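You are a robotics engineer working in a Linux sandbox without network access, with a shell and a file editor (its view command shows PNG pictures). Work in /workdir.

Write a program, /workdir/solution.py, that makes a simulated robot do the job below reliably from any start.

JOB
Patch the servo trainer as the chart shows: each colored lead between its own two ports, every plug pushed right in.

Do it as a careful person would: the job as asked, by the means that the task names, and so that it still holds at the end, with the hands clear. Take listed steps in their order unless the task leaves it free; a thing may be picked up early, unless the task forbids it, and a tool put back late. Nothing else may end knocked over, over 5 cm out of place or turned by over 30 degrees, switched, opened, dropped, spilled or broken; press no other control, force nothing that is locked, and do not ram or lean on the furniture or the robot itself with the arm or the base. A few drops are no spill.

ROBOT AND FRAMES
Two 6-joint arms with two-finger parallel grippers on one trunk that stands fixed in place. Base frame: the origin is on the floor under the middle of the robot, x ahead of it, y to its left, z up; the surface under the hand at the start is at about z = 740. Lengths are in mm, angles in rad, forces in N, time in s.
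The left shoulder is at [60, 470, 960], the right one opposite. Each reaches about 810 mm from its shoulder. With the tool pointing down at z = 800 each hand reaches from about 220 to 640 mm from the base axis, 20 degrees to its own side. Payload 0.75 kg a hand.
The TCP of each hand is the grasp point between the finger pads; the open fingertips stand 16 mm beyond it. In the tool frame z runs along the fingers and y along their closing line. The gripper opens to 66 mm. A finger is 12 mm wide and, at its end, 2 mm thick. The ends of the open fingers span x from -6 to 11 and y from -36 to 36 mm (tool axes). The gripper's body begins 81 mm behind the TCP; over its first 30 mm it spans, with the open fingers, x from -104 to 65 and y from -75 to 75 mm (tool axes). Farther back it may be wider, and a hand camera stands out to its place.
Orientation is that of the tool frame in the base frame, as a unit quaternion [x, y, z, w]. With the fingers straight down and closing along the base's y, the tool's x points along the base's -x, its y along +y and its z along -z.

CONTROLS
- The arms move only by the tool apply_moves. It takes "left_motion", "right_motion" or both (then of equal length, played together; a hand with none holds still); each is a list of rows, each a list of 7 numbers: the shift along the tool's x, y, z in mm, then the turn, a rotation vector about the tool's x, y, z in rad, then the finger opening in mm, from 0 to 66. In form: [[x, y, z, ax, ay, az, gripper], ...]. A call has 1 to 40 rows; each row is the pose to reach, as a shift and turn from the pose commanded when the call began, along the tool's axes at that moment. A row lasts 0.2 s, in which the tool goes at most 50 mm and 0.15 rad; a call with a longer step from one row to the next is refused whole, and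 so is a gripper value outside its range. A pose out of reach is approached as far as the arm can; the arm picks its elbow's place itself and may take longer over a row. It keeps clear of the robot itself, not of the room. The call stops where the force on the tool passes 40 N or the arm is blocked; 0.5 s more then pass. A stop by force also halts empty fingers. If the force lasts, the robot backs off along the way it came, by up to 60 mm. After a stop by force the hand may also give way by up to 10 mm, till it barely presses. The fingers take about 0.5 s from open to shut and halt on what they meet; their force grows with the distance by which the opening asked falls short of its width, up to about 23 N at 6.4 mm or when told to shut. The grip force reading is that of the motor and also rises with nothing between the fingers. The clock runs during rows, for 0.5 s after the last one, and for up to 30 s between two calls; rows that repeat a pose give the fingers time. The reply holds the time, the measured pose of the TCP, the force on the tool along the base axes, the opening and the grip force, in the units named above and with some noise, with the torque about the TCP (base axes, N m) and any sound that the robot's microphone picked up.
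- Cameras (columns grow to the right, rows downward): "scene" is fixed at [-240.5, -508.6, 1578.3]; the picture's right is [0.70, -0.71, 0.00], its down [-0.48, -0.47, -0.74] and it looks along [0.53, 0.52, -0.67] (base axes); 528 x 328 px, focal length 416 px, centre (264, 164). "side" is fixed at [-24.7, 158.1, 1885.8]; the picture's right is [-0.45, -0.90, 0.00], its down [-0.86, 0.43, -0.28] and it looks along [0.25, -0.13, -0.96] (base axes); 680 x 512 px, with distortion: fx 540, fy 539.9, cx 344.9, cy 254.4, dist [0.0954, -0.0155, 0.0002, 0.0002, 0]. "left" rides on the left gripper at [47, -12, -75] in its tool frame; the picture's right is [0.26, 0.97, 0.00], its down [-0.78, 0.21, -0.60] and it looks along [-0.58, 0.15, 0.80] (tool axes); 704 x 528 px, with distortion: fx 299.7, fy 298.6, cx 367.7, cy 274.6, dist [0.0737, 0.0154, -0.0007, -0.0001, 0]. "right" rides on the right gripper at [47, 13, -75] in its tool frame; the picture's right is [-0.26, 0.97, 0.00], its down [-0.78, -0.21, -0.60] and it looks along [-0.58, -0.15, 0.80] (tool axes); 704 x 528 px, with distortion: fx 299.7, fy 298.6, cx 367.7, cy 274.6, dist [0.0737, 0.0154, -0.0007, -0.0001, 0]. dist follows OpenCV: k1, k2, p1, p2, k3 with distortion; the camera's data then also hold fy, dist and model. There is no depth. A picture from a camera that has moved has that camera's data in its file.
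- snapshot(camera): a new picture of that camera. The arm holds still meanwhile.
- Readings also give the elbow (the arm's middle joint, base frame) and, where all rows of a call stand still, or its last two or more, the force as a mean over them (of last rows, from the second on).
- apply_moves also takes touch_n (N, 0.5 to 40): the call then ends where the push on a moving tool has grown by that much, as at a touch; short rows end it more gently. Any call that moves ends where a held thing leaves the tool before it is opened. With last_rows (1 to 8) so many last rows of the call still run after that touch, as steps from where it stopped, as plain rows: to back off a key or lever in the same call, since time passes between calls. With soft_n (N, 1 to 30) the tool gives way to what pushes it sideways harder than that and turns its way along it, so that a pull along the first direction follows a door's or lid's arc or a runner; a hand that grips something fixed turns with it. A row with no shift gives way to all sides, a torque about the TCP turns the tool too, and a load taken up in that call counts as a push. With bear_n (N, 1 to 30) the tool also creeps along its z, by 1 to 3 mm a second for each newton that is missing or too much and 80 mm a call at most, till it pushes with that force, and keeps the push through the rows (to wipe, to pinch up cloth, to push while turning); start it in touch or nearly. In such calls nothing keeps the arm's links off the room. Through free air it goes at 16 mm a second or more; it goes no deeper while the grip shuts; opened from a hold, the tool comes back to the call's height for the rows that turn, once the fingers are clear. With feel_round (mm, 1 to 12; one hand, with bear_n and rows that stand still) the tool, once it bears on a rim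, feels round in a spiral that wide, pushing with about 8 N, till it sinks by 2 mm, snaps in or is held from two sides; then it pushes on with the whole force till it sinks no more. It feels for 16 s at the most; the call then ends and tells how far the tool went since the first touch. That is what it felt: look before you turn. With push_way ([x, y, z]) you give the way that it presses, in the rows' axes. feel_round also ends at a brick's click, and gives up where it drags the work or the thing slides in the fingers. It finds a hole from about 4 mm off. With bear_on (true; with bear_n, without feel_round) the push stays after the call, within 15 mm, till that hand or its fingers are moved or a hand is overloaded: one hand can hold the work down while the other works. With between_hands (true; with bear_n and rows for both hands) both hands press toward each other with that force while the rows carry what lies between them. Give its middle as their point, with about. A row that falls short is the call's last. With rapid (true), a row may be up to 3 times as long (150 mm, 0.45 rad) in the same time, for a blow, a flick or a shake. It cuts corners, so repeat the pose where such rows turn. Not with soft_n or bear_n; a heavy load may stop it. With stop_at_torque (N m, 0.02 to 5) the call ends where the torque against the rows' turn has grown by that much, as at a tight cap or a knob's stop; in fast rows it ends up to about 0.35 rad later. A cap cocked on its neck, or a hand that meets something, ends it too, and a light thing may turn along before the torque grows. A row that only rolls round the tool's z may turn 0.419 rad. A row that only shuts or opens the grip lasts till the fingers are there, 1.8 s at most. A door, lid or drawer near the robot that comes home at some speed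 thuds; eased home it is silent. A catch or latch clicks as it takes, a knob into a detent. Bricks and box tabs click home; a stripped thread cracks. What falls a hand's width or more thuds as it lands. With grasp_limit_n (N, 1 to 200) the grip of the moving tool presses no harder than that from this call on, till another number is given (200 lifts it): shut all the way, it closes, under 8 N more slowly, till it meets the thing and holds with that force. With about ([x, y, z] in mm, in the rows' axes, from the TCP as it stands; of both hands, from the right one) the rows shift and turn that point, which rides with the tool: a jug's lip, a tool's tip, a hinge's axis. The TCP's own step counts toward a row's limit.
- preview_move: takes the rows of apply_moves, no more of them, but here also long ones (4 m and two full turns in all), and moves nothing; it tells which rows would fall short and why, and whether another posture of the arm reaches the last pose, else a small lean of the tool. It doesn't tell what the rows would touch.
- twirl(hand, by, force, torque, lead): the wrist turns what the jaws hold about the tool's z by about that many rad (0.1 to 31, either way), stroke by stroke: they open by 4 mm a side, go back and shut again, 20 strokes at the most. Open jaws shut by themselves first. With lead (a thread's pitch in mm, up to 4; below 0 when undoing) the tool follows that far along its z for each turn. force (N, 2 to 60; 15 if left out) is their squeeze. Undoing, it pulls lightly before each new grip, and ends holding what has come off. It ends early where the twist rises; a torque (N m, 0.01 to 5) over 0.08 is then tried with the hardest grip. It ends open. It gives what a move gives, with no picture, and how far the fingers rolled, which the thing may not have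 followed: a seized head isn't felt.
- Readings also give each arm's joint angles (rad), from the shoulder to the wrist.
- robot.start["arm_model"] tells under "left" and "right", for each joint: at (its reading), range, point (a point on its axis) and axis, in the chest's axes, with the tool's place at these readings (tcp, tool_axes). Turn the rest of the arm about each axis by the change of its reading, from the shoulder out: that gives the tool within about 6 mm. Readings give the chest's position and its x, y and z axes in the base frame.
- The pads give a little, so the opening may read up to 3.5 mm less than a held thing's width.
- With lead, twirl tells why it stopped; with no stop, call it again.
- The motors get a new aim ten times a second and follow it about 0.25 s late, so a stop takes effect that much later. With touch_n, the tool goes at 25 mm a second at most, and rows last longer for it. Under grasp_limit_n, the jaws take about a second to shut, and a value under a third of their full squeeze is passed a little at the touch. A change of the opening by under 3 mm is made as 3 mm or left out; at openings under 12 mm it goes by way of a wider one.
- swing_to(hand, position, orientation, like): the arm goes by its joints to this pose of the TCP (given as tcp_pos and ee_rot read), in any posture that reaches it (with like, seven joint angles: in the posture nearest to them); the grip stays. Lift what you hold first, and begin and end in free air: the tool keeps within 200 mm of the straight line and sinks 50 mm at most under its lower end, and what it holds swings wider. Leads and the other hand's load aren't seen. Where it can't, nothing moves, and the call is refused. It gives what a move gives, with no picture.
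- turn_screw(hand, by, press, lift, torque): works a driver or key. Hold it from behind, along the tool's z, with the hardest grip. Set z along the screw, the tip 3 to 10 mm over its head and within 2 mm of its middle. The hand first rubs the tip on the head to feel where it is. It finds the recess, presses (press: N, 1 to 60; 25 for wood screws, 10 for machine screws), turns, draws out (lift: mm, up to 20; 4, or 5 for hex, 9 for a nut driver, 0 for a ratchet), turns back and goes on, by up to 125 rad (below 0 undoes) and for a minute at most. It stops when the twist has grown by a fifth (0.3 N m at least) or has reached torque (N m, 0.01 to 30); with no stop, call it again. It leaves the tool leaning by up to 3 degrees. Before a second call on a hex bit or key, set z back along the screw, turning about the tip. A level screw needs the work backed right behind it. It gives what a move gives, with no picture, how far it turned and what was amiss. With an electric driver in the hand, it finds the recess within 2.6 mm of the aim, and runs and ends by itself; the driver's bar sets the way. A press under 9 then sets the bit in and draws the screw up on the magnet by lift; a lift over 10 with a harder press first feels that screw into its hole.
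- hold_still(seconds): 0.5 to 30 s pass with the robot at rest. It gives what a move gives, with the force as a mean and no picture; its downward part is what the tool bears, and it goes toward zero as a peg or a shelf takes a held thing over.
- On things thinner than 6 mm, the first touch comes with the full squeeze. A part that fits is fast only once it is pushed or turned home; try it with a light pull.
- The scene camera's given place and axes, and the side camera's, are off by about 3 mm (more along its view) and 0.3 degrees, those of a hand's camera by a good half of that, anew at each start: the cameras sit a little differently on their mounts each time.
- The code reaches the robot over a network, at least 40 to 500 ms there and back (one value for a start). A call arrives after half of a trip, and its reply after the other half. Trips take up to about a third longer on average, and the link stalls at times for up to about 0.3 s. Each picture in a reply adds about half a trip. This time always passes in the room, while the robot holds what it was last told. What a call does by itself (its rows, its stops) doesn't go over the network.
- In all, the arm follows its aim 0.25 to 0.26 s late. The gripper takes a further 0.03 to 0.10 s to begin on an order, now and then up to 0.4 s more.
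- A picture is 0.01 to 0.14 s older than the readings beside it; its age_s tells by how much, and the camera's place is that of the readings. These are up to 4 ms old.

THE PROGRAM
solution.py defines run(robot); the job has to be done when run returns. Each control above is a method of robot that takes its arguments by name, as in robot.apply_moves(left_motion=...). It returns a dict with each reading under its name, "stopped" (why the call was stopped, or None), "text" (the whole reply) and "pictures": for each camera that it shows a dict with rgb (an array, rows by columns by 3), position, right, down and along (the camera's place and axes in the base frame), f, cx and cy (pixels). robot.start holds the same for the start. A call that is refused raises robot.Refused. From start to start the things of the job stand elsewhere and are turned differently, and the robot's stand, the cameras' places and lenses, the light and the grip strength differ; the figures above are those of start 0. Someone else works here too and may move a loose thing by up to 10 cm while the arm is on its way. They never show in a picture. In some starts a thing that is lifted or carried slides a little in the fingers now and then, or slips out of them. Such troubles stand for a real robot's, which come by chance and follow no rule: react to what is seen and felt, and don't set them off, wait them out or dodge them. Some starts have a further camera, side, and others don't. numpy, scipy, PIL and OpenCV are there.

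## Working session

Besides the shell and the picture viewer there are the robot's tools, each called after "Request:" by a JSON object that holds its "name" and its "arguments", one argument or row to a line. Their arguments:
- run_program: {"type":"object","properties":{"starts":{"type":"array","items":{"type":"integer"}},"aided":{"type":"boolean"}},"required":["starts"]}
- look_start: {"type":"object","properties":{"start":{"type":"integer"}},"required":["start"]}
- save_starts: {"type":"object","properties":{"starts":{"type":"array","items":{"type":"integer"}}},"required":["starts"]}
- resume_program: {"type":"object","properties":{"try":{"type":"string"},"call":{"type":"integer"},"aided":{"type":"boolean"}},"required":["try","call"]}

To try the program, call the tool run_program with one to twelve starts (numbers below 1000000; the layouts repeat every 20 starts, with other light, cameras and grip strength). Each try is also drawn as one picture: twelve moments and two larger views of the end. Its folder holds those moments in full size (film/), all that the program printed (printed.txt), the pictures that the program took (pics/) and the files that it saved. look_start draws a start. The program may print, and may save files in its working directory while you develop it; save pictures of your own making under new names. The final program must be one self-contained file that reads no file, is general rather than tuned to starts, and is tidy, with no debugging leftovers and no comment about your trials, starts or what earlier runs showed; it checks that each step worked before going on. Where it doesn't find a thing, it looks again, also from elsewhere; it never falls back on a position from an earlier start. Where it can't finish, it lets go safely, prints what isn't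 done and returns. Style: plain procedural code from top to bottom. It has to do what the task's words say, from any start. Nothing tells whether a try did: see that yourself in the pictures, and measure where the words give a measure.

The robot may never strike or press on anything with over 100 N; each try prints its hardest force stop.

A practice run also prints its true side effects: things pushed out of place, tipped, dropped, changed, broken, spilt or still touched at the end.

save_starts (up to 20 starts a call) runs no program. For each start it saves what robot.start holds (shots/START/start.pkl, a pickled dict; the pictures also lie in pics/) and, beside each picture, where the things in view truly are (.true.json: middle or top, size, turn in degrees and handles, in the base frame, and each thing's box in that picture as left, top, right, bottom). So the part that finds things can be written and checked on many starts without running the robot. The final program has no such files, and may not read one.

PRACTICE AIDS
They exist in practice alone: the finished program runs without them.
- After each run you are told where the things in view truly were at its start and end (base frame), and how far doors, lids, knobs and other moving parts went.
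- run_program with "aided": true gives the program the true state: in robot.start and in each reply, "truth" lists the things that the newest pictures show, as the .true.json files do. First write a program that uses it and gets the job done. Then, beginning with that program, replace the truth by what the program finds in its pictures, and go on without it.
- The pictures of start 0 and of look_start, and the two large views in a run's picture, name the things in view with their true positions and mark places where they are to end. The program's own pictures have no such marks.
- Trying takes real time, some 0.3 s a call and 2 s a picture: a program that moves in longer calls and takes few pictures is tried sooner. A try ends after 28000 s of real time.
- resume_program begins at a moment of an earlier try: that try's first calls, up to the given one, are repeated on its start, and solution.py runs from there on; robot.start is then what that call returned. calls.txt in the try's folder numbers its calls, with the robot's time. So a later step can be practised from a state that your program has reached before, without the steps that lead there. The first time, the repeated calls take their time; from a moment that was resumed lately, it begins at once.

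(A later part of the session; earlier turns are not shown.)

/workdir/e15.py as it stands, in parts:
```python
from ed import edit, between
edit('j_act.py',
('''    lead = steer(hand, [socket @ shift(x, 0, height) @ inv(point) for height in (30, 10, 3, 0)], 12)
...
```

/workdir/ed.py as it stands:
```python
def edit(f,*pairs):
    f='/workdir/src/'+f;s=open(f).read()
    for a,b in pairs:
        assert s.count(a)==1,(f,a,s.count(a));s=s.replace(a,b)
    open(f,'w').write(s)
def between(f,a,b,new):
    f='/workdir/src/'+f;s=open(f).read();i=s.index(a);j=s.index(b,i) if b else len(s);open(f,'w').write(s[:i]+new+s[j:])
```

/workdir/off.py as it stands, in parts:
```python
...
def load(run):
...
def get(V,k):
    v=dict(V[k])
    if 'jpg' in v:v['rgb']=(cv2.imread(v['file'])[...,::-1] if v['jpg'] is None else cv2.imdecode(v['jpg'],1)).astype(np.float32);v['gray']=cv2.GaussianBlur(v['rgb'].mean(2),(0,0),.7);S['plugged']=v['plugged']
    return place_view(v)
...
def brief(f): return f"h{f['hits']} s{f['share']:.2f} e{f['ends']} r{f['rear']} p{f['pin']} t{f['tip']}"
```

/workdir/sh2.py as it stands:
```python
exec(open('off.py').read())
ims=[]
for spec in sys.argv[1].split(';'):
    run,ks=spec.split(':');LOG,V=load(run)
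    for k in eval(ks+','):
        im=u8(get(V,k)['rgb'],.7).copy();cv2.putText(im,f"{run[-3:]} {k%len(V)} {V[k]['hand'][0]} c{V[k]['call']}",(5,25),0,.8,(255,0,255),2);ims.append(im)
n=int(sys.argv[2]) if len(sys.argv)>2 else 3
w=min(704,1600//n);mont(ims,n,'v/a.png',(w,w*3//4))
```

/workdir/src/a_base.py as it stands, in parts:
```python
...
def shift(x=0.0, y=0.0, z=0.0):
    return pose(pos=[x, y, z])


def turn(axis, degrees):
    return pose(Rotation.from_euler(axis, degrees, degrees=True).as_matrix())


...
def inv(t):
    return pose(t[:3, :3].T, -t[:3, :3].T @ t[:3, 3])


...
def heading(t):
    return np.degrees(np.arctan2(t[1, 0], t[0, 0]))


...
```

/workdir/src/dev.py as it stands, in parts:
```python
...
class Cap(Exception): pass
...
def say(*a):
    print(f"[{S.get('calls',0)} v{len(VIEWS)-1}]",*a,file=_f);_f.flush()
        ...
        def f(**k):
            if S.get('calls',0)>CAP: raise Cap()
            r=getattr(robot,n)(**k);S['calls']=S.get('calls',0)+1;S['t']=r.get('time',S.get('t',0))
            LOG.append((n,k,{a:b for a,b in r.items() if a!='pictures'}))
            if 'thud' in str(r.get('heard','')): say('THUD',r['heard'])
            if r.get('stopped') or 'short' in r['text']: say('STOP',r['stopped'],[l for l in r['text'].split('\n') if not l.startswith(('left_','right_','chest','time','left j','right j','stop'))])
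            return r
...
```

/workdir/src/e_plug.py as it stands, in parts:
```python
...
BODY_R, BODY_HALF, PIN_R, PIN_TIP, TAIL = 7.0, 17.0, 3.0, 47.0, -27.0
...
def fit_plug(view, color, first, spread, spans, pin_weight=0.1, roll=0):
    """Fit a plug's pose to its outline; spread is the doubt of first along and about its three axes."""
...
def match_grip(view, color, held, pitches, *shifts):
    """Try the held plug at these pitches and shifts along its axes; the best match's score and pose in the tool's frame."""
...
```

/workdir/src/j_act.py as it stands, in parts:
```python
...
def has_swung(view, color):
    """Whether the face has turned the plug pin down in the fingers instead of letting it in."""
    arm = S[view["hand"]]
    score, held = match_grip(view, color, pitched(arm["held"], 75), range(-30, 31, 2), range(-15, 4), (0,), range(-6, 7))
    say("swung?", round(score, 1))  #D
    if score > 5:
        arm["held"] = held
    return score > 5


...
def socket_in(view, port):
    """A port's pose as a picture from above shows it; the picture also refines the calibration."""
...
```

```bash
cd /workdir && cat > e17.py <<'E'
from ed import edit, between
edit('j_act.py',
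('''    say("swung?", round(score, 1))  #D
    if score > 5:
        arm["held"] = held
    return score > 5
''','''    straight = max(match_grip(view, color, arm["held"], range(-20, 21, 2), range(-15, 4), (0,), range(-3, 4))[0], 5)
    say("swung?", round(score, 1), round(straight, 1), "SWUNG" * bool(score > straight))  #D
    if score > straight:
        arm["held"] = held
    return score > straight
'''))
E
python3 e17.py; grep -vE "creep|seated|socket|ring|grip check|sight" runs/023_start116/log.txt | cut -c1-170 | sed -n '4,75p'; grep -vE "creep|seated|socket|ring|grip check|sight" runs/023_start104/log.txt | cut -c1-170 | sed -n '8,26p'
```

```text
[67 v27] search done; missing set()
[67 v27] TUG green [-18.  73.] [-188.6  -66.6] [-142.    34.4] left (0, 5, 20, 180) 16.6
[68 v27] travel failed -16.482736594452838
[72 v28] cord offset [-1.5  0. ]
[77 v28] pinched 3.1 [-1.1  1.  -2.6] [-3.2  2.6  9.1]
[80 v28] pulled 3.1 [ 1.  -1.5  2.8]
[98 v34] search done; missing set()
[98 v34] JOB orange (-150,328,7.0,88) -> 2 left (-3, 25, 0, 0) 2.7 True False -107.0
[102 v35] hover (-152,325,6.8,88) h45 s0.96 e22 r7 p16 t5 ((4, 25, 0, 0), np.float32(6.2)) True
[107 v35] grip [-0.4  0.4  2.5] 12.9 [-2.1 -0.3 16.6]
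[139 v38] swung? -1.3
[175 v40] search done; missing set()
[175 v40] JOB orange (-152,-372,7.0,-91) -> 11 right (-3, 25, 0, 0) 1.0 True False -107.0
[177 v41] hover (-155,-369,6.7,-91) h47 s0.98 e24 r9 p14 t3 ((-3, 25, 0, 0), np.float32(2.1)) True
[182 v41] grip [-0.5  1.   0.5] 12.9 [-4.  -2.5  4.5]
[221 v44] search done; missing set()
[221 v44] JOB green (-166,66,7.2,59) -> 5 left (-3, 25, 0, 0) 2.8 True False -107.0
[225 v45] hover (-158,79,6.9,66) h47 s0.96 e24 r9 p12 t5 ((-3, 25, 0, 0), np.float64(4.3)) True
[229 v45] grip [ 0.2 -0.9  4.2] 22.6 [-2.7  0.5 11.2]
[229 v45] pick failed
[249 v52] search done; missing set()
[249 v52] JOB red (-266,409,7.0,91) -> 0 left (-3, 25, 0, 0) 1.1 True False -107.0
[253 v53] hover (-267,406,6.8,91) h45 s0.96 e23 r8 p12 t0 ((-3, 25, 0, 0), np.float64(3.7)) True
[258 v53] grip [-0.6 -0.5  0.4] 13.3 [-4.8  1.9  6.3]
[298 v56] search done; missing set()
[298 v56] JOB red (-234,145,7.0,-126) -> 1 left (-3, 25, 0, 0) 0.2 True False -107.0
[300 v57] hover (-235,142,7.0,-126) h47 s0.98 e24 r9 p7 t5 ((-3, 25, 0, 0), np.float64(0.9)) True
[305 v57] grip [0.7 1.3 0.9] 12.9 [-6.2  6.   5.8]
[337 v60] swung? -3.0
[338 v60] STOP stopped in row 6 (left hand): the force on the tool passed its limit at 40 N (the readings are from after the stop); the commanded pose is now the measured
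[351 v64] search done; missing set()
[351 v64] JOB red (-29,223,7.1,6) -> 1 left (-3, 15, -10, 0) 6.2 True False -107.0
[351 v64] travel failed -1.5352530952250234
[355 v65] not seen from hover
[357 v66] search done; missing set()
[357 v66] JOB red (-30,224,7.1,6) -> 1 left (-9, 15, -10, 0) 6.2 True False -107.0
[357 v66] travel failed -1.5511821332263622
[361 v67] not seen from hover
[375 v73] search done; missing set()
[375 v73] JOB red (-27,266,7.0,19) -> 1 left (-3, 25, 10, 0) 4.8 True False -107.0
[376 v73] travel failed -1.97597411625312
[380 v74] not seen from hover
[394 v80] search done; missing set()
[394 v80] JOB red (-26,264,7.0,20) -> 1 left (-9, 25, 10, 0) 4.2 True False -107.0
[395 v80] travel failed -0.5674329659897879
[399 v81] not seen from hover
[425 v93] travel failed -5.998703852266658
[459 v108] search done; missing {'red'}
[465 v111] TUG red [-72. 211.] [-114.    97.4] [-130.4  267.5] left (0, 5, 0, 180) 10.0
[467 v112] cord offset [0.  7.5]
[472 v112] pinched 2.0 [ 1.   3.  -1.1] [ 1.2 -1.5 16.3]
[475 v112] pulled 2.0 [ 2.1 -1.4  4.1]
[481 v113] search done; missing set()
[481 v113] JOB green (-156,80,7.0,66) -> 5 left (-9, 25, 0, 0) 3.9 True False -107.0
[483 v114] hover (-158,78,6.8,66) h42 s0.89 e19 r4 p10 t5 ((-3, 25, -10, 0), np.float64(4.9)) True
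[488 v114] grip [-1.2  1.6  1.6] 12.9 [-1.5 -0.7 11.5]
[532 v117] search done; missing set()
[532 v117] JOB green (-28,-363,7.0,-86) -> 10 right (4, 5, 0, 0) 7.9 True False -107.0
[534 v118] hover (-30,-362,7.0,-85) h43 s0.91 e22 r8 p14 t4 ((-3, 15, 10, 0), np.float32(3.6)) False
[536 v119] hover (-31,-361,6.8,-85) h46 s0.94 e24 r9 p13 t3 ((-3, 15, 10, 0), np.float64(3.6)) True
[541 v119] grip [-2.3  0.  -0.2] 13.6 [-7.3 -3.2  4.6]
[576 v122] swung? -5.4
[608 v124] search done; missing set()
[608 v124] JOB blue (-266,-323,7.1,-94) -> 7 right (-3, 25, -10, 0) 5.8 True False -107.0
[610 v125] hover (-271,-317,6.9,-94) h38 s0.81 e22 r8 p10 t3 ((-3, 25, -10, 0), np.float32(6.1)) True
[615 v125] grip [-1.2  0.6  0. ] 13.4 [-5.3 -5.6  6.8]
[657 v128] search done; missing set()
[657 v128] JOB blue (-249,43,7.0,137) -> 6 right (-3, 25, 0, 0) 4.7 True False -107.0
[659 v129] hover (-251,45,6.8,136) h43 s0.91 e19 r6 p11 t5 ((-3, 25, 0, 0), np.float64(5.1)) True
[664 v129] grip [ 0.4 -1.4  1.5] 12.9 [4.8 5.3 6.8]
[753 v154] travel failed -6.89229509058805
[763 v158] search done; missing {'black'}
[117 v31] search done; missing set()
[117 v31] JOB green (-42,127,7.0,96) -> 5 left (-3, 15, -10, 0) 7.9 True False -107.0
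[117 v31] travel failed -2.142607587961706
[121 v32] hover (-45,127,6.9,96) h40 s0.83 e19 r4 p18 t4 ((-3, 15, -10, 0), np.float64(8.7)) True
[126 v32] grip [ 0.8  0.1 -0.1] 13.0 [-1.  -0.2  4.5]
[160 v35] swung? -1.3
[172 v39] search done; missing set()
[172 v39] JOB green (-25,14,7.1,-5) -> 5 left (-3, 25, 0, 0) 2.0 True False -107.0
[174 v40] not seen from hover
[180 v43] search done; missing set()
[180 v43] JOB green (-33,14,7.1,167) -> 5 left (-3, 25, 0, 180) 11.5 False False -107.0
[182 v44] not seen from hover
[208 v56] travel failed -28.19574696342204
[210 v56] travel failed -31.65807377779231
[235 v67] search done; missing {'blue', 'green'}
[241 v70] TUG green [-154.5 -249.5] [  19.  -108.3] [-134.5 -200.2] right (0, 5, 0, 0) 10.0
[245 v71] cord offset [3. 9.]
[250 v71] pinched 1.9 [-0.6 -0.8 -2.4] [-8.3 -7.2  9.8]
[252 v71] STOP stopped in row 8 (right hand): the held thing left the tool; the commanded pose is now the measured one []
```

```bash
cd /workdir && sed -n '/^\[30[0-9] /,/^\[35[0-9] /p' runs/023_start116/log.txt | cut -c1-420; python3 sh2.py '023_start116:59,60,61,64,65,74,81,112,113' 3
```

```text
[300 v57] hover (-235,142,7.0,-126) h47 s0.98 e24 r9 p7 t5 ((-3, 25, 0, 0), np.float64(0.9)) True
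[305 v57] grip [0.7 1.3 0.9] 12.9 [-6.2  6.   5.8]
[309 v58] grip check 16.2 12.9 [ 4.8  0.3 -1. ] -6 tip [4.6 0.3 3.9]
[312 v59] grip check 19.8 12.9 [ 1.1  0.5 -0.8] -1 tip [1.1 0.5 0.4]
[312 v59] ring 26 [ 0.   0.2 -0.5] -0.0
[324 v59] creep  0:-0.9,-0.8,1.6/9 0:1.1,-0.2,0.1/8 0:2.3,0.2,0.0/9 0:3.1,-0.2,0.2/8 0:3.2,-0.3,0.1/9 3:3.2,-0.6,0.0/13 6:3.3,-0.6,-0.1/19 6:3.5,-0.2,0.3/0 6:9.0,0.9,3.5/10
[335 v59] creep  0:9.8,1.1,3.1/11 0:9.9,0.9,2.5/13 3:10.1,0.5,2.3/17 6:10.3,0.4,2.1/16 9:10.8,-0.2,1.4/22 12:11.3,-0.3,1.0/23 15:11.4,-0.0,1.1/25 18:11.7,0.4,1.4/27 18:11.8,0.3,1.3/30 18:11.8,0.3,1.1/30 18:11.9,0.4,1.1/27
[337 v60] swung? -3.0
[337 v60] seated red 13.1 h11 s0.44 e11 r3 p6 t1
[338 v60] STOP stopped in row 6 (left hand): the force on the tool passed its limit at 40 N (the readings are from after the stop); the commanded pose is now the measured one []
[345 v61] socket 228 0.91 [-0.2  0.5 -0.5]
[345 v61] seated red 26.0 h1 s0.02 e0 r0 p2 t0
[347 v62] socket 231 0.91 [ 0.   0.3 -0.1]
[347 v62] seated red 30.0 h1 s0.02 e0 r0 p5 t0
[349 v63] socket 225 0.91 [-0.2  0.2 -0.4]
[349 v63] seated red 10.0 h1 s0.03 e0 r0 p2 t0
[351 v64] search done; missing set()
```

View /workdir/v/a.png

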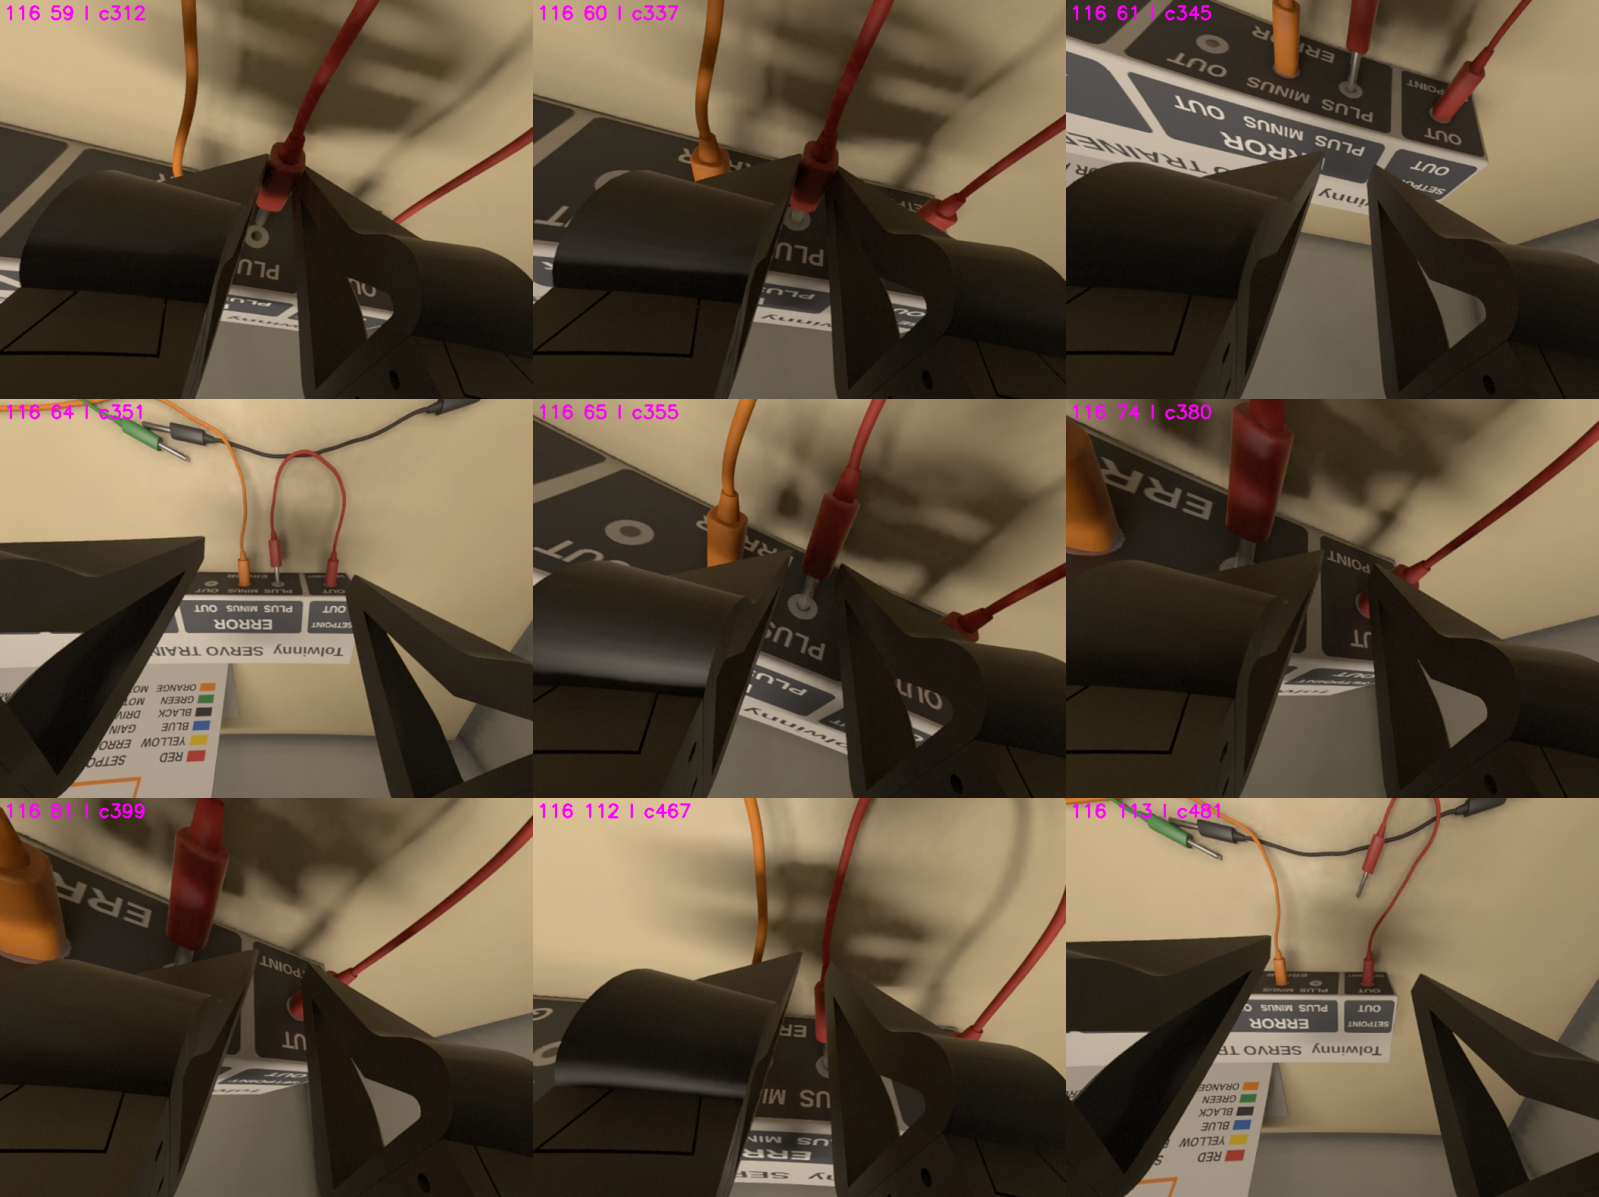

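```bash
cd /workdir && sed -n '/^\[12[0-9] /,/^\[17[0-9] /p' runs/023_start104/log.txt | cut -c1-420; python3 sh2.py '023_start104:34,35,36,39,40,43,70,71,72' 3
```

```text
[121 v32] hover (-45,127,6.9,96) h40 s0.83 e19 r4 p18 t4 ((-3, 15, -10, 0), np.float64(8.7)) True
[126 v32] grip [ 0.8  0.1 -0.1] 13.0 [-1.  -0.2  4.5]
[130 v33] grip check 31.1 13.0 [ 1.7  0.5 -0.9] -1 tip [1.7 0.5 0.3]
[133 v34] grip check 22.0 13.0 [ 0.7  0.3 -1.5] -2 tip [ 0.7  0.3 -0.3]
[133 v34] ring 32 [ 0.   0.2 -0.1] 0.1
[147 v34] creep  0:-3.2,0.3,-0.8/9 0:-2.5,0.2,0.5/9 0:-1.7,0.5,0.3/9 0:-0.7,0.5,0.7/8 0:1.5,0.2,-0.1/10 0:3.4,0.6,-0.1/9 0:4.1,-0.5,-0.2/10 0:4.3,0.1,0.5/3 3:4.4,0.1,0.8/3 6:4.4,0.1,1.0/10 6:8.1,1.4,1.2/-3
[158 v34] creep  0:10.3,1.2,1.9/12 0:11.0,0.3,0.5/14 3:11.1,0.5,0.5/16 6:11.5,0.5,0.4/20 9:12.0,0.5,0.4/17 12:12.1,0.4,0.0/20 15:12.3,0.7,-0.0/23 18:12.4,0.7,-0.0/32 18:12.4,0.7,-0.0/30 18:12.4,0.5,-0.2/28 18:12.3,0.7,-0.1/17
[160 v35] swung? -1.3
[160 v35] seated green 12.5 h14 s0.48 e14 r4 p5 t0
[166 v36] socket 346 0.88 [0.2 0.1 0. ]
[166 v36] seated green 8.4 h3 s0.08 e3 r0 p3 t0
[168 v37] socket 354 0.96 [-0.1 -0.1 -0.1]
[168 v37] seated green 7.9 h3 s0.10 e3 r0 p4 t0
[170 v38] socket 306 0.86 [0.2 0.1 0.1]
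```

View /workdir/v/a.png

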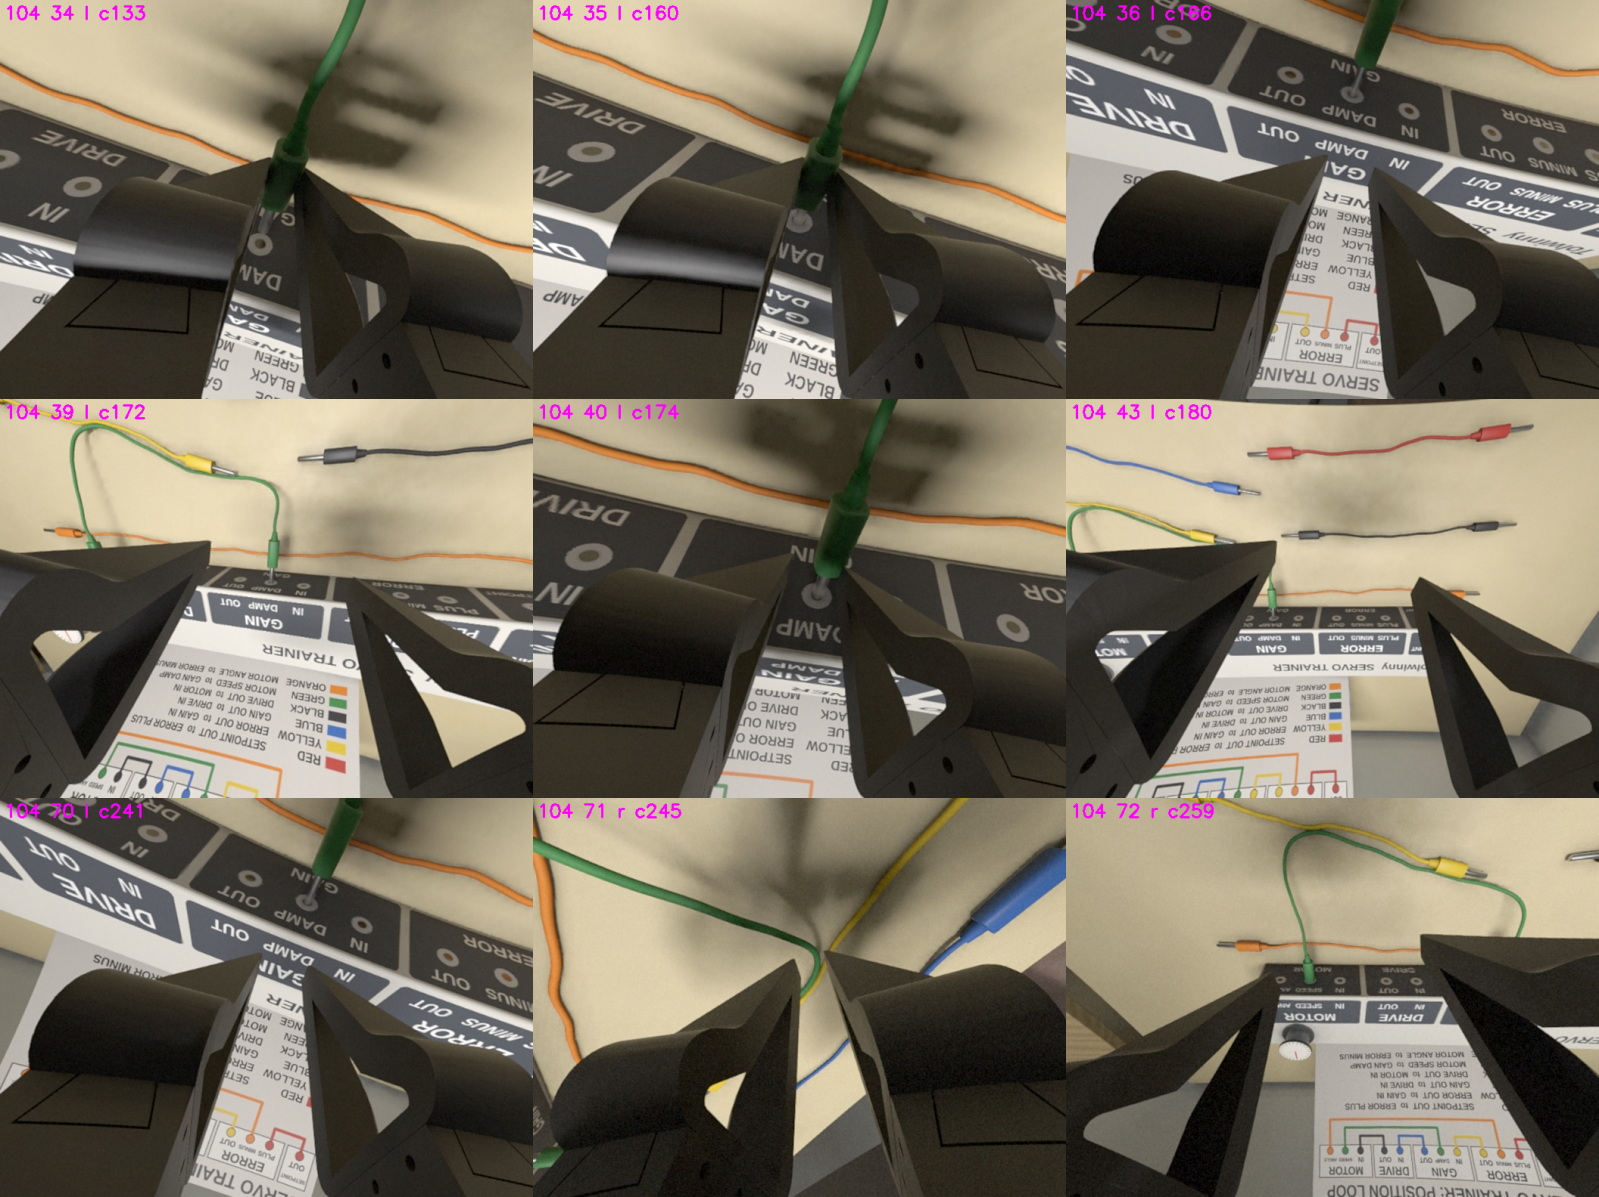

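```bash
cd /workdir && cat > t83.py <<'E'
import re,glob
rows=[]
for d in sorted(glob.glob('runs/02[03]_*')):
    L=open(d+'/log.txt').read().split('\n')
    for i,l in enumerate(L):
        if ' ring ' in l and 'creep' in L[i+1]:
            c1=L[i+1].split('creep')[1].split()
            if 'creep' not in L[i+2]: rows.append((-1,d[5:],l[:12],'no entry'));continue
            c2=L[i+2].split('creep')[1].split()
            if c2[0]=='snap': rows.append((99,));continue
            last=c2[-1];dep=float(last.split(':')[1].split(',')[0])
            nxt=[re.sub(r'\[\d+ v\d+\] ','',x)[:34] for x in L[i+3:i+10] if re.search('seated|grip check|lay down|STOP',x)]
            rows.append((dep,d[5:],l[:12],c1[-1],last,nxt[:4]))
print(len(rows),sum(r[0]==99 for r in rows))
for r in sorted(rows):
    if r[0]<19: print(*r)
print([round(r[0]) for r in sorted(rows) if 19<=r[0]<99])
E
python3 t83.py | cut -c1-260
```

```text
250 155
-1 020_start61 [1349 v213]  no entry
-1 020_start61 [1378 v215]  no entry
-1 020_start65 [489 v63] ri no entry
-1 020_start72 [641 v79] ri no entry
-1 020_start75 [793 v94] ri no entry
-1 020_start76 [1124 v185]  no entry
-1 023_start113 [373 v55] ri no entry
-1 023_start113 [520 v67] ri no entry
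-1 023_start114 [455 v61] ri no entry
10.7 020_start72 [670 v81] ri 6:7.4,-0.4,1.7/7 18:10.7,0.7,1.5/31 ['seated black 12.8 h18 s0.64 e12 r1', 'seated black 20.4 h11 s0.23 e7 r0 ', 'seated black 26.8 h11 s0.24 e5 r0 ', 'seated black 26.7 h10 s0.22 e8 r0 ']
11.9 023_start116 [312 v59] ri 6:9.0,0.9,3.5/10 18:11.9,0.4,1.1/27 ['seated red 13.1 h11 s0.44 e11 r3 p', 'STOP stopped in row 6 (left hand):', 'seated red 26.0 h1 s0.02 e0 r0 p2 ', 'seated red 30.0 h1 s0.02 e0 r0 p5 ']
12.1 023_start108 [470 v59] ri 6:8.3,-0.4,4.9/2 18:12.1,0.3,1.1/21 ['seated red 12.6 h15 s0.58 e12 r2 p', 'seated red 19.7 h2 s0.05 e2 r2 p8 ', 'seated red 23.1 h3 s0.07 e3 r3 p4 ']
12.1 023_start118 [337 v50] ri 6:10.3,0.2,1.7/12 18:12.1,0.5,0.4/19 ['seated red 13.9 h12 s0.48 e11 r4 p', 'seated red 24.1 h17 s0.36 e6 r6 p4', 'seated red 18.5 h41 s0.93 e19 r4 p']
12.3 023_start104 [133 v34] ri 6:8.1,1.4,1.2/-3 18:12.3,0.7,-0.1/17 ['seated green 12.5 h14 s0.48 e14 r4', 'seated green 8.4 h3 s0.08 e3 r0 p3', 'seated green 7.9 h3 s0.10 e3 r0 p4']
12.5 020_start72 [880 v104] r 6:7.8,0.6,6.0/3 18:12.5,0.7,2.7/12 ['seated yellow 15.1 h20 s0.83 e13 r', 'seated yellow 13.2 h35 s0.85 e14 r', 'seated red 29.7 h44 s0.92 e24 r9 p']
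12.6 023_start108 [357 v52] ri 6:7.0,0.9,1.7/-7 18:12.6,0.9,-0.2/22 ['seated red 12.2 h19 s0.68 e14 r3 p', 'STOP stopped in row 5 (left hand):', 'seated red 7.4 h20 s0.69 e14 r0 p1']
13.3 023_start111 [133 v34] ri 3:9.1,-0.5,1.3/9 18:13.3,-0.1,-0.6/8 ['seated green 13.2 h23 s0.85 e16 r7', 'seated green 30.0 h0 s0.00 e0 r0 p', 'seated green 30.0 h0 s0.00 e0 r0 p']
13.4 023_start118 [465 v61] ri 3:7.6,0.1,2.1/8 18:13.4,0.3,0.1/19 ['seated yellow 13.4 h18 s0.69 e14 r', 'seated yellow 9.5 h30 s0.88 e11 r0', 'seated yellow 20.3 h39 s0.80 e23 r']
13.9 020_start62 [660 v79] ri 3:10.0,0.5,2.9/6 18:13.9,1.3,1.0/18 ['seated black 15.2 h11 s0.46 e11 r4', 'seated black 11.9 h32 s0.84 e14 r1']
14.4 023_start119 [81 v30] rin 3:7.3,-0.3,1.2/5 18:14.4,0.3,0.6/29 ['seated blue 13.5 h24 s0.96 e18 r8 ', 'seated blue 7.7 h10 s0.29 e9 r0 p4', 'seated blue 28.6 h11 s0.25 e5 r5 p']
14.5 023_start110 [166 v36] ri 0:9.1,0.2,1.6/11 18:14.5,0.7,0.2/18 ['lay down at (-32,314,38.7,71)', 'grip check 23.0 12.9 [ 1.3  0.  -0']
14.9 020_start61 [742 v105] r 6:9.5,0.2,4.3/10 18:14.9,0.7,2.0/20 ['seated yellow 14.3 h14 s0.48 e12 r', 'seated yellow 14.3 h22 s0.49 e4 r4', 'seated yellow 26.8 h5 s0.11 e5 r0 ']
15.4 023_start111 [513 v68] ri 3:8.3,0.6,1.9/1 18:15.4,-0.4,0.6/11 ['seated blue 14.5 h21 s0.72 e20 r7 ', 'seated blue 30.1 h4 s0.08 e4 r4 p7', 'seated blue 23.9 h1 s0.02 e1 r1 p6']
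16.2 023_start113 [443 v61] ri 6:10.0,1.1,0.1/12 18:16.2,0.5,0.5/19 ['seated blue 14.0 h21 s0.78 e19 r8 ', 'seated blue 13.1 h28 s0.76 e15 r0 ']
16.5 023_start116 [114 v37] ri 3:7.1,0.3,1.0/9 17:16.5,-0.5,-0.3/31 ['seated orange 15.3 h21 s0.88 e15 r', 'seated orange 17.8 h42 s0.88 e20 r']
17.3 020_start76 [954 v156] r 3:9.0,2.7,1.6/10 18:17.3,0.6,-1.5/14 ['seated green 9.0 h6 s0.21 e6 r0 p6', 'seated green 30.7 h3 s0.06 e3 r3 p', 'seated green 28.4 h1 s0.02 e1 r1 p', 'seated green 26.9 h1 s0.02 e1 r0 p']
17.9 020_start69 [843 v108] r 3:7.3,0.2,3.7/4 18:17.9,0.2,1.0/21 ['seated black 18.0 h24 s0.92 e17 r8', 'seated black 17.0 h39 s0.81 e15 r9']
18.1 020_start74 [945 v151] r 6:7.9,-0.3,1.0/11 18:18.1,-1.3,1.0/26 ['seated yellow 18.7 h14 s0.64 e11 r', 'seated yellow 20.6 h33 s0.70 e16 r', 'STOP stopped in row 2 (left hand):', 'seated yellow 28.2 h37 s0.76 e23 r']
18.4 023_start119 [327 v51] ri 0:8.1,-0.1,-0.1/10 18:18.4,-0.5,-0.3/30 ['seated orange 17.9 h22 s0.81 e20 r', 'seated orange 19.4 h41 s0.91 e19 r']
18.5 020_start72 [564 v73] ri 3:7.1,0.3,2.9/7 18:18.5,0.4,-0.2/10 ['seated black 18.6 h25 s0.96 e19 r9', 'seated black 18.4 h35 s0.73 e11 r8']
18.5 023_start104 [371 v102] r 0:8.1,-0.1,1.3/11 18:18.5,-0.3,-1.4/17 ['lay down at (-31,-338,37.2,-79)', 'grip check 25.0 12.8 [-0.7  0.3  1']
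18.7 020_start67 [565 v86] ri 3:8.3,0.2,2.3/7 18:18.7,-0.0,-0.6/15 ['seated black 17.9 h17 s0.68 e14 r6', 'seated black 21.4 h31 s0.63 e11 r6']
18.9 020_start75 [862 v100] r 3:8.0,0.3,2.9/-7 18:18.9,-0.4,1.4/17 ['seated yellow 20.1 h14 s0.42 e10 r', 'seated yellow 20.7 h27 s0.57 e16 r', 'seated red 30.0 h45 s0.96 e23 r8 p']
[19, 19, 19, 20, 20, 20, 20, 20, 20, 20, 20, 20, 20, 20, 20, 20, 20, 20, 20, 20, 20, 20, 21, 21, 21, 21, 21, 21, 21, 21, 22, 22, 22, 22, 23, 23, 23, 23, 24, 24, 24, 25, 25, 26, 26, 26, 26, 28, 28, 28, 29, 31, 31, 31, 32, 32, 32, 32, 33, 34, 36, 37]
```

```bash
cd /workdir && cat > t84.py <<'E'
exec(open('off.py').read())
import re
say=lambda *a:0
def sd(view,socket,color):
    fits=[fit_plug(view,color,socket@shift(depth-PIN_TIP),(4.0,0.5,0.3,0.15,0.02,0.02),(5,3,2,2),0.0,roll) for roll in (0,45) for depth in (30,26,22,18,14,10)]
    a=max(fits,key=lambda f:f['hits']+f['ends'])
    fits=[fit_plug(view,color,socket@turn('y',-sag)@shift(depth-PIN_TIP),(4.0,2.0,1.5,0.15,0.05,0.05),(8,5,3,2,2),0.3,roll) for roll in (0,45) for depth in (14,10,6) for sag in (3,9)]
    b=max(fits,key=lambda f:f['hits']+f['ends'])
    def d(f):
        T=inv(socket)@f['pose'];p=T[:3,3]-T[:3,0]*T[0,3]/T[0,0]
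        return f"{T[0,3]+PIN_TIP:5.1f} sag{np.degrees(np.arcsin(T[2,0])):5.1f} yaw{heading(T):5.1f} mouth{p[1:]} {brief(f)}"
    return d(a)[:5]+' '+brief(a)+'  ||  '+d(b)
for run,color,port,ks in (('023_start104','green',5,(36,37,38,40,68,69,70)),('023_start116','red',1,(61,62,63,65,74)),('023_start108','red',None,(54,61,62,63)),('023_start118','red',None,(52,53)),('023_start118','yellow',None,(63,64)),('023_start111','green',None,(36,37,38)),('023_start111','blue',None,(70,71,72)),('023_start119','blue',None,(32,33,34)),('023_start114','blue',7,(88,89,90)),('020_start72','black',None,(83,84,85)),('020_start76','green',None,(158,159,160))):
    LOG,V=load(run);L=open('runs/'+run+'/log.txt').read().split('\n')
    for k in ks:
        p=port
        if p is None:
            for l in L:
                m=re.match(r'\[\d+ v(\d+)\] JOB \w+ \S+ -> (\d+)',l)
                if m and int(m[1])<k: p=int(m[2])
        v=get(V,k);s=socket_in(v,p);print(run[-3:],k,color,p,sd(v,s,color))
E
python3 t84.py
```

```text
104 36 green 5   8.4 h3 s0.08 e3 r0 p5 t0  ||    7.3 sag  2.8 yaw  0.3 mouth[2.5 0.1] h22 s0.59 e14 r0 p5 t0
104 37 green 5   7.9 h3 s0.10 e3 r0 p4 t0  ||    7.6 sag  2.6 yaw -0.4 mouth[ 2.3 -0.3] h26 s0.87 e13 r0 p3 t0
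104 38 green 5   8.9 h4 s0.09 e4 r2 p4 t0  ||    7.8 sag  2.8 yaw  0.1 mouth[ 2.5 -0.3] h29 s0.60 e18 r3 p6 t0
104 40 green 5  10.0 h13 s0.32 e0 r0 p5 t0  ||    8.4 sag  9.4 yaw -3.4 mouth[-0.1  1.2] h41 s0.98 e21 r7 p10 t3
104 68 green 5  18.0 h8 s0.17 e0 r0 p6 t3  ||    7.0 sag  2.5 yaw -1.9 mouth[ 0.7 -0.1] h34 s0.89 e16 r1 p3 t0
104 69 green 5  18.0 h8 s0.22 e0 r0 p6 t4  ||    9.1 sag  8.8 yaw -0.3 mouth[1.7 0.2] h27 s0.93 e14 r0 p1 t0
104 70 green 5   8.0 h7 s0.15 e3 r1 p4 t0  ||    7.2 sag  2.7 yaw -2.1 mouth[ 0.9 -0.1] h41 s0.89 e21 r6 p4 t0
116 61 red 1  26.0 h1 s0.02 e0 r0 p2 t0  ||    4.5 sag  3.1 yaw  0.3 mouth[-2.9 -0.2] h22 s0.73 e14 r0 p7 t4
116 62 red 1  30.0 h1 s0.02 e0 r0 p5 t0  ||    6.6 sag  8.6 yaw  0.6 mouth[-2.7 -0.6] h22 s0.81 e15 r0 p6 t0
116 63 red 1  10.0 h1 s0.03 e0 r0 p2 t0  ||    6.8 sag  8.9 yaw -0.3 mouth[-3.3 -0.2] h23 s0.92 e15 r0 p5 t1
116 65 red 1  30.0 h1 s0.03 e0 r0 p1 t0  ||    6.0 sag  9.2 yaw  0.5 mouth[-1.7  0.2] h12 s0.27 e9 r0 p4 t0
116 74 red 1  26.1 h1 s0.04 e1 r1 p0 t0  ||    5.2 sag  8.8 yaw -0.5 mouth[-1.7 -0.4] h6 s0.13 e6 r0 p3 t0
108 54 red 1   7.4 h19 s0.63 e15 r0 p1 t0  ||   10.5 sag  9.3 yaw -0.5 mouth[-0.1  0.1] h28 s0.93 e15 r0 p5 t0
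108 61 red 0  19.7 h2 s0.05 e2 r2 p7 t2  ||   13.8 sag  2.9 yaw -0.0 mouth[-0.  -0.1] h0 s0.00 e0 r0 p8 t3
108 62 red 0  23.1 h3 s0.07 e3 r3 p3 t1  ||   14.3 sag  3.1 yaw  0.1 mouth[0.1 0.1] h0 s0.00 e0 r0 p7 t3
108 63 red 0  30.0 h0 s0.00 e0 r0 p2 t0  ||   14.0 sag  3.0 yaw  0.0 mouth[0. 0.] h0 s0.00 e0 r0 p9 t4
118 52 red 0  23.6 h17 s0.35 e7 r7 p4 t0  ||    9.9 sag  9.0 yaw -0.7 mouth[ 0.4 -0. ] h29 s0.97 e14 r0 p11 t0
118 53 red 0  18.5 h41 s0.95 e17 r2 p7 t2  ||   16.6 sag  2.8 yaw -0.2 mouth[-0.1 -0.2] h25 s0.68 e6 r0 p5 t1
118 63 yellow 3   9.4 h31 s0.91 e12 r0 p4 t0  ||   12.1 sag  8.5 yaw -1.1 mouth[-0.4 -0.3] h31 s0.91 e13 r0 p8 t3
118 64 yellow 3  20.3 h41 s0.85 e22 r7 p6 t2  ||   17.7 sag  2.7 yaw -0.2 mouth[-0.5 -0.1] h26 s0.55 e7 r4 p5 t0
111 36 green 10  30.0 h0 s0.00 e0 r0 p3 t0  ||   14.4 sag  3.1 yaw -0.1 mouth[-0.1  0.1] h0 s0.00 e0 r0 p9 t5
111 37 green 10  30.0 h0 s0.00 e0 r0 p6 t2  ||   14.7 sag  3.2 yaw -0.0 mouth[0.  0.2] h0 s0.00 e0 r0 p8 t4
111 38 green 10  30.0 h0 s0.00 e0 r0 p4 t3  ||   13.7 sag  2.9 yaw -0.1 mouth[-0.1 -0.1] h0 s0.00 e0 r0 p10 t5
111 70 blue 6  30.1 h4 s0.08 e4 r4 p7 t5  ||   13.4 sag  2.9 yaw  0.7 mouth[ 0.1 -0.1] h1 s0.02 e1 r1 p8 t3
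111 71 blue 6  21.6 h1 s0.02 e1 r1 p8 t2  ||   13.7 sag  2.9 yaw  0.2 mouth[ 0.2 -0.1] h0 s0.00 e0 r0 p8 t4
111 72 blue 6  30.0 h0 s0.00 e0 r0 p6 t0  ||   13.8 sag  2.9 yaw  0.1 mouth[ 0.1 -0.1] h0 s0.00 e0 r0 p11 t5
119 32 blue 7   7.7 h9 s0.26 e9 r0 p4 t0  ||   10.2 sag  8.9 yaw  0.4 mouth[ 0.5 -0.4] h31 s0.91 e15 r0 p5 t0
119 33 blue 7  28.5 h11 s0.25 e5 r5 p8 t0  ||   10.0 sag  9.0 yaw -0.3 mouth[0.4 0.1] h22 s0.88 e15 r0 p4 t0
119 34 blue 7  19.0 h18 s0.38 e6 r6 p4 t1  ||   10.2 sag  8.9 yaw  0.6 mouth[ 0.5 -0.2] h32 s0.86 e15 r0 p5 t0
114 88 blue 7  30.0 h0 s0.00 e0 r0 p9 t4  ||   14.1 sag  3.0 yaw  0.2 mouth[0.3 0. ] h0 s0.00 e0 r0 p5 t1
114 89 blue 7  30.0 h0 s0.00 e0 r0 p7 t0  ||   13.3 sag  2.8 yaw -0.0 mouth[-0.1 -0.2] h0 s0.00 e0 r0 p6 t3
114 90 blue 7  30.0 h0 s0.00 e0 r0 p5 t4  ||   14.1 sag  3.0 yaw  0.2 mouth[ 0.3 -0. ] h0 s0.00 e0 r0 p6 t2
t72 83 black 8  26.8 h10 s0.22 e8 r0 p0 t0  ||   10.2 sag  9.1 yaw  0.1 mouth[0.6 0. ] h9 s0.25 e9 r0 p4 t0
t72 84 black 8  26.4 h10 s0.22 e7 r0 p4 t0  ||    5.4 sag  3.7 yaw -0.0 mouth[0.6 0.5] h9 s0.35 e8 r0 p8 t4
t72 85 black 8  26.6 h10 s0.22 e8 r0 p5 t0  ||   13.9 sag  9.1 yaw  0.2 mouth[0.4 0. ] h8 s0.21 e7 r0 p4 t0
t76 158 green 5  24.3 h3 s0.06 e3 r3 p4 t0  ||   14.3 sag  9.0 yaw  0.1 mouth[ 0.1 -0. ] h1 s0.02 e1 r1 p6 t1
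t76 159 green 5  28.5 h1 s0.02 e1 r1 p9 t5  ||   11.3 sag  9.2 yaw -0.2 mouth[0.3 0.2] h1 s0.03 e0 r0 p8 t3
t76 160 green 5  26.9 h1 s0.02 e1 r0 p2 t0  ||   13.7 sag  2.9 yaw  0.2 mouth[ 0.2 -0.1] h0 s0.00 e0 r0 p8 t3
```

```bash
cd /workdir && cat > t85.py <<'E'
import re,glob,numpy as np
np.set_printoptions(suppress=True,precision=2,linewidth=200)
def tr(l): return np.array([[float(x) for x in re.split('[:,/]',s)] for s in l.split('creep')[1].split() if s!='snap'])
for R in ('020','023'):
  rows=[]
  for d in sorted(glob.glob(f'runs/{R}_*')):
    L=open(d+'/log.txt').read().split('\n');out=[]
    for i,l in enumerate(L):
        m=re.search(r'JOB (\w+) \S+ -> (\d+) (\w+)',l)
        if m: job=m
        m=re.search(r'\] grip \[(.*?)\] (\S+)',l)
        if m: g=[float(x) for x in m[1].split()]+[float(m[2])]
        if ' ring ' in l and 'creep' in L[i+1] and 'creep' in L[i+2]:
            a,b=tr(L[i+1]),tr(L[i+2]);snap='snap' in L[i+2]
            if not len(b): continue
            # z when passing 12..16
            k=np.flatnonzero(b[:,1]>16.5);k=k[0] if len(k) else len(b)-1
            rows.append([snap,b[-1,1],a[-1,2],a[-1,3],b[k,0],b[k,2],b[k,3],b[-1,2],b[-1,3],*g,job[3]=='left',int(job[2])]);out.append('S' if snap else str(round(b[-1,1])))
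    print(d[5:],' '.join(out))
  r=np.array(rows,float);sh=(r[:,0]==0)&(r[:,1]<16.6);sn=r[:,0]==1
  print(R,len(r),'snap',sn.mean(),'shallow',sh.mean())
  print('   cols snap end entry_y entry_z force y z endy endz gx gy gz open left port')
  for n,m in (('snap',sn),('mid',~sn&~sh),('shallow',sh)): print('  ',n,r[m].mean(0),'\n       ',r[m].std(0))
E
python3 t85.py
```

```text
020_start60 S S S S S S S S 32 S S 20 S
020_start61 S S S 20 20 S S S S S 15 S 33 23 31 32 24 21 31 26
020_start62 S 20 S 20 S S S S S S 14 S
020_start65 S S S 20 S S 20 S S S S
020_start66 S S S S S S S 25 S S 19 S
020_start67 S S S S S S S S 19 S 36 23 S
020_start69 S S S S S S S S S 32 S 37 18 S
020_start72 S 19 20 S S S S S 18 11 19 32 12
020_start73 
020_start74 S S S 24 S S S S 20 S 26 26 18
020_start75 S S 24 S 29 S 21 20 20 20 19
020_start76 S S S S S S S S S 28 S S 17 21 31
020 147 snap 0.6666666666666666 shallow 0.027210884353741496
   cols snap end entry_y entry_z force y z endy endz gx gy gz open left port
   snap [ 1.   29.94 -0.01  1.27  5.6  -0.03  0.65 -0.03  0.68 -0.03  0.11  0.17 13.07  0.53  5.32] 
        [0.   0.83 0.31 0.58 2.7  0.38 0.5  0.4  0.72 0.84 1.08 0.66 0.3  0.5  3.63]
   mid [ 0.   23.88  0.01  2.17  7.13  0.16  0.8   0.25  1.15  0.34 -0.15  0.48 13.41  0.51  5.56] 
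        [0.   5.43 1.23 1.1  3.77 1.16 2.02 1.43 3.63 1.01 1.16 1.06 0.61 0.5  2.89]
   shallow [ 0.   13.    0.22  3.72 18.    0.85  1.8   0.85  1.8   0.07  0.03  0.4  13.75  0.5   6.  ] 
        [0.   1.58 0.39 1.6  0.   0.26 0.63 0.26 0.63 0.68 1.38 0.42 0.75 0.5  2.  ]
023_start101 S S S 20 S S S S
023_start103 S S S S 20 25 28 S
023_start104 S 12 18 26 20
023_start108 21 S S S S 13 12 23 S
023_start110 21 14 S
023_start111 S 13 S S S S S 20 15 22 S S
023_start113 S 21 S S S 16
023_start114 S S S 20 28 21 34 S
023_start116 16 S S 12 S 22 S S 20 S S
023_start117 S S S S S S
023_start118 20 S 23 S 12 S 13 S
023_start119 14 22 22 18 21 S S S S S
023 94 snap 0.6063829787234043 shallow 0.1276595744680851
   cols snap end entry_y entry_z force y z endy endz gx gy gz open left port
   snap [ 1.   30.81 -0.01  0.74  5.72 -0.    0.43 -0.07 -0.15 -0.33 -0.02  0.36 13.06  0.54  5.4 ] 
        [0.   0.86 0.38 0.7  2.08 0.38 0.41 0.46 0.59 0.95 1.15 0.81 0.26 0.5  3.69]
   mid [ 0.   22.27 -0.06  0.94  7.64  0.1  -0.34  0.02 -0.62  0.06 -0.12  0.03 13.14  0.48  5.6 ] 
        [0.   3.52 0.64 1.09 2.59 0.31 0.78 0.52 1.38 1.   0.92 0.68 0.3  0.5  3.61]
   shallow [ 0.   13.73  0.38  1.85 17.92  0.3   0.28  0.3   0.28 -0.18  0.55  0.16 13.05  0.83  3.58] 
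        [0.   1.58 0.59 1.19 0.28 0.41 0.51 0.41 0.51 1.06 0.73 1.15 0.17 0.37 3.04]
```

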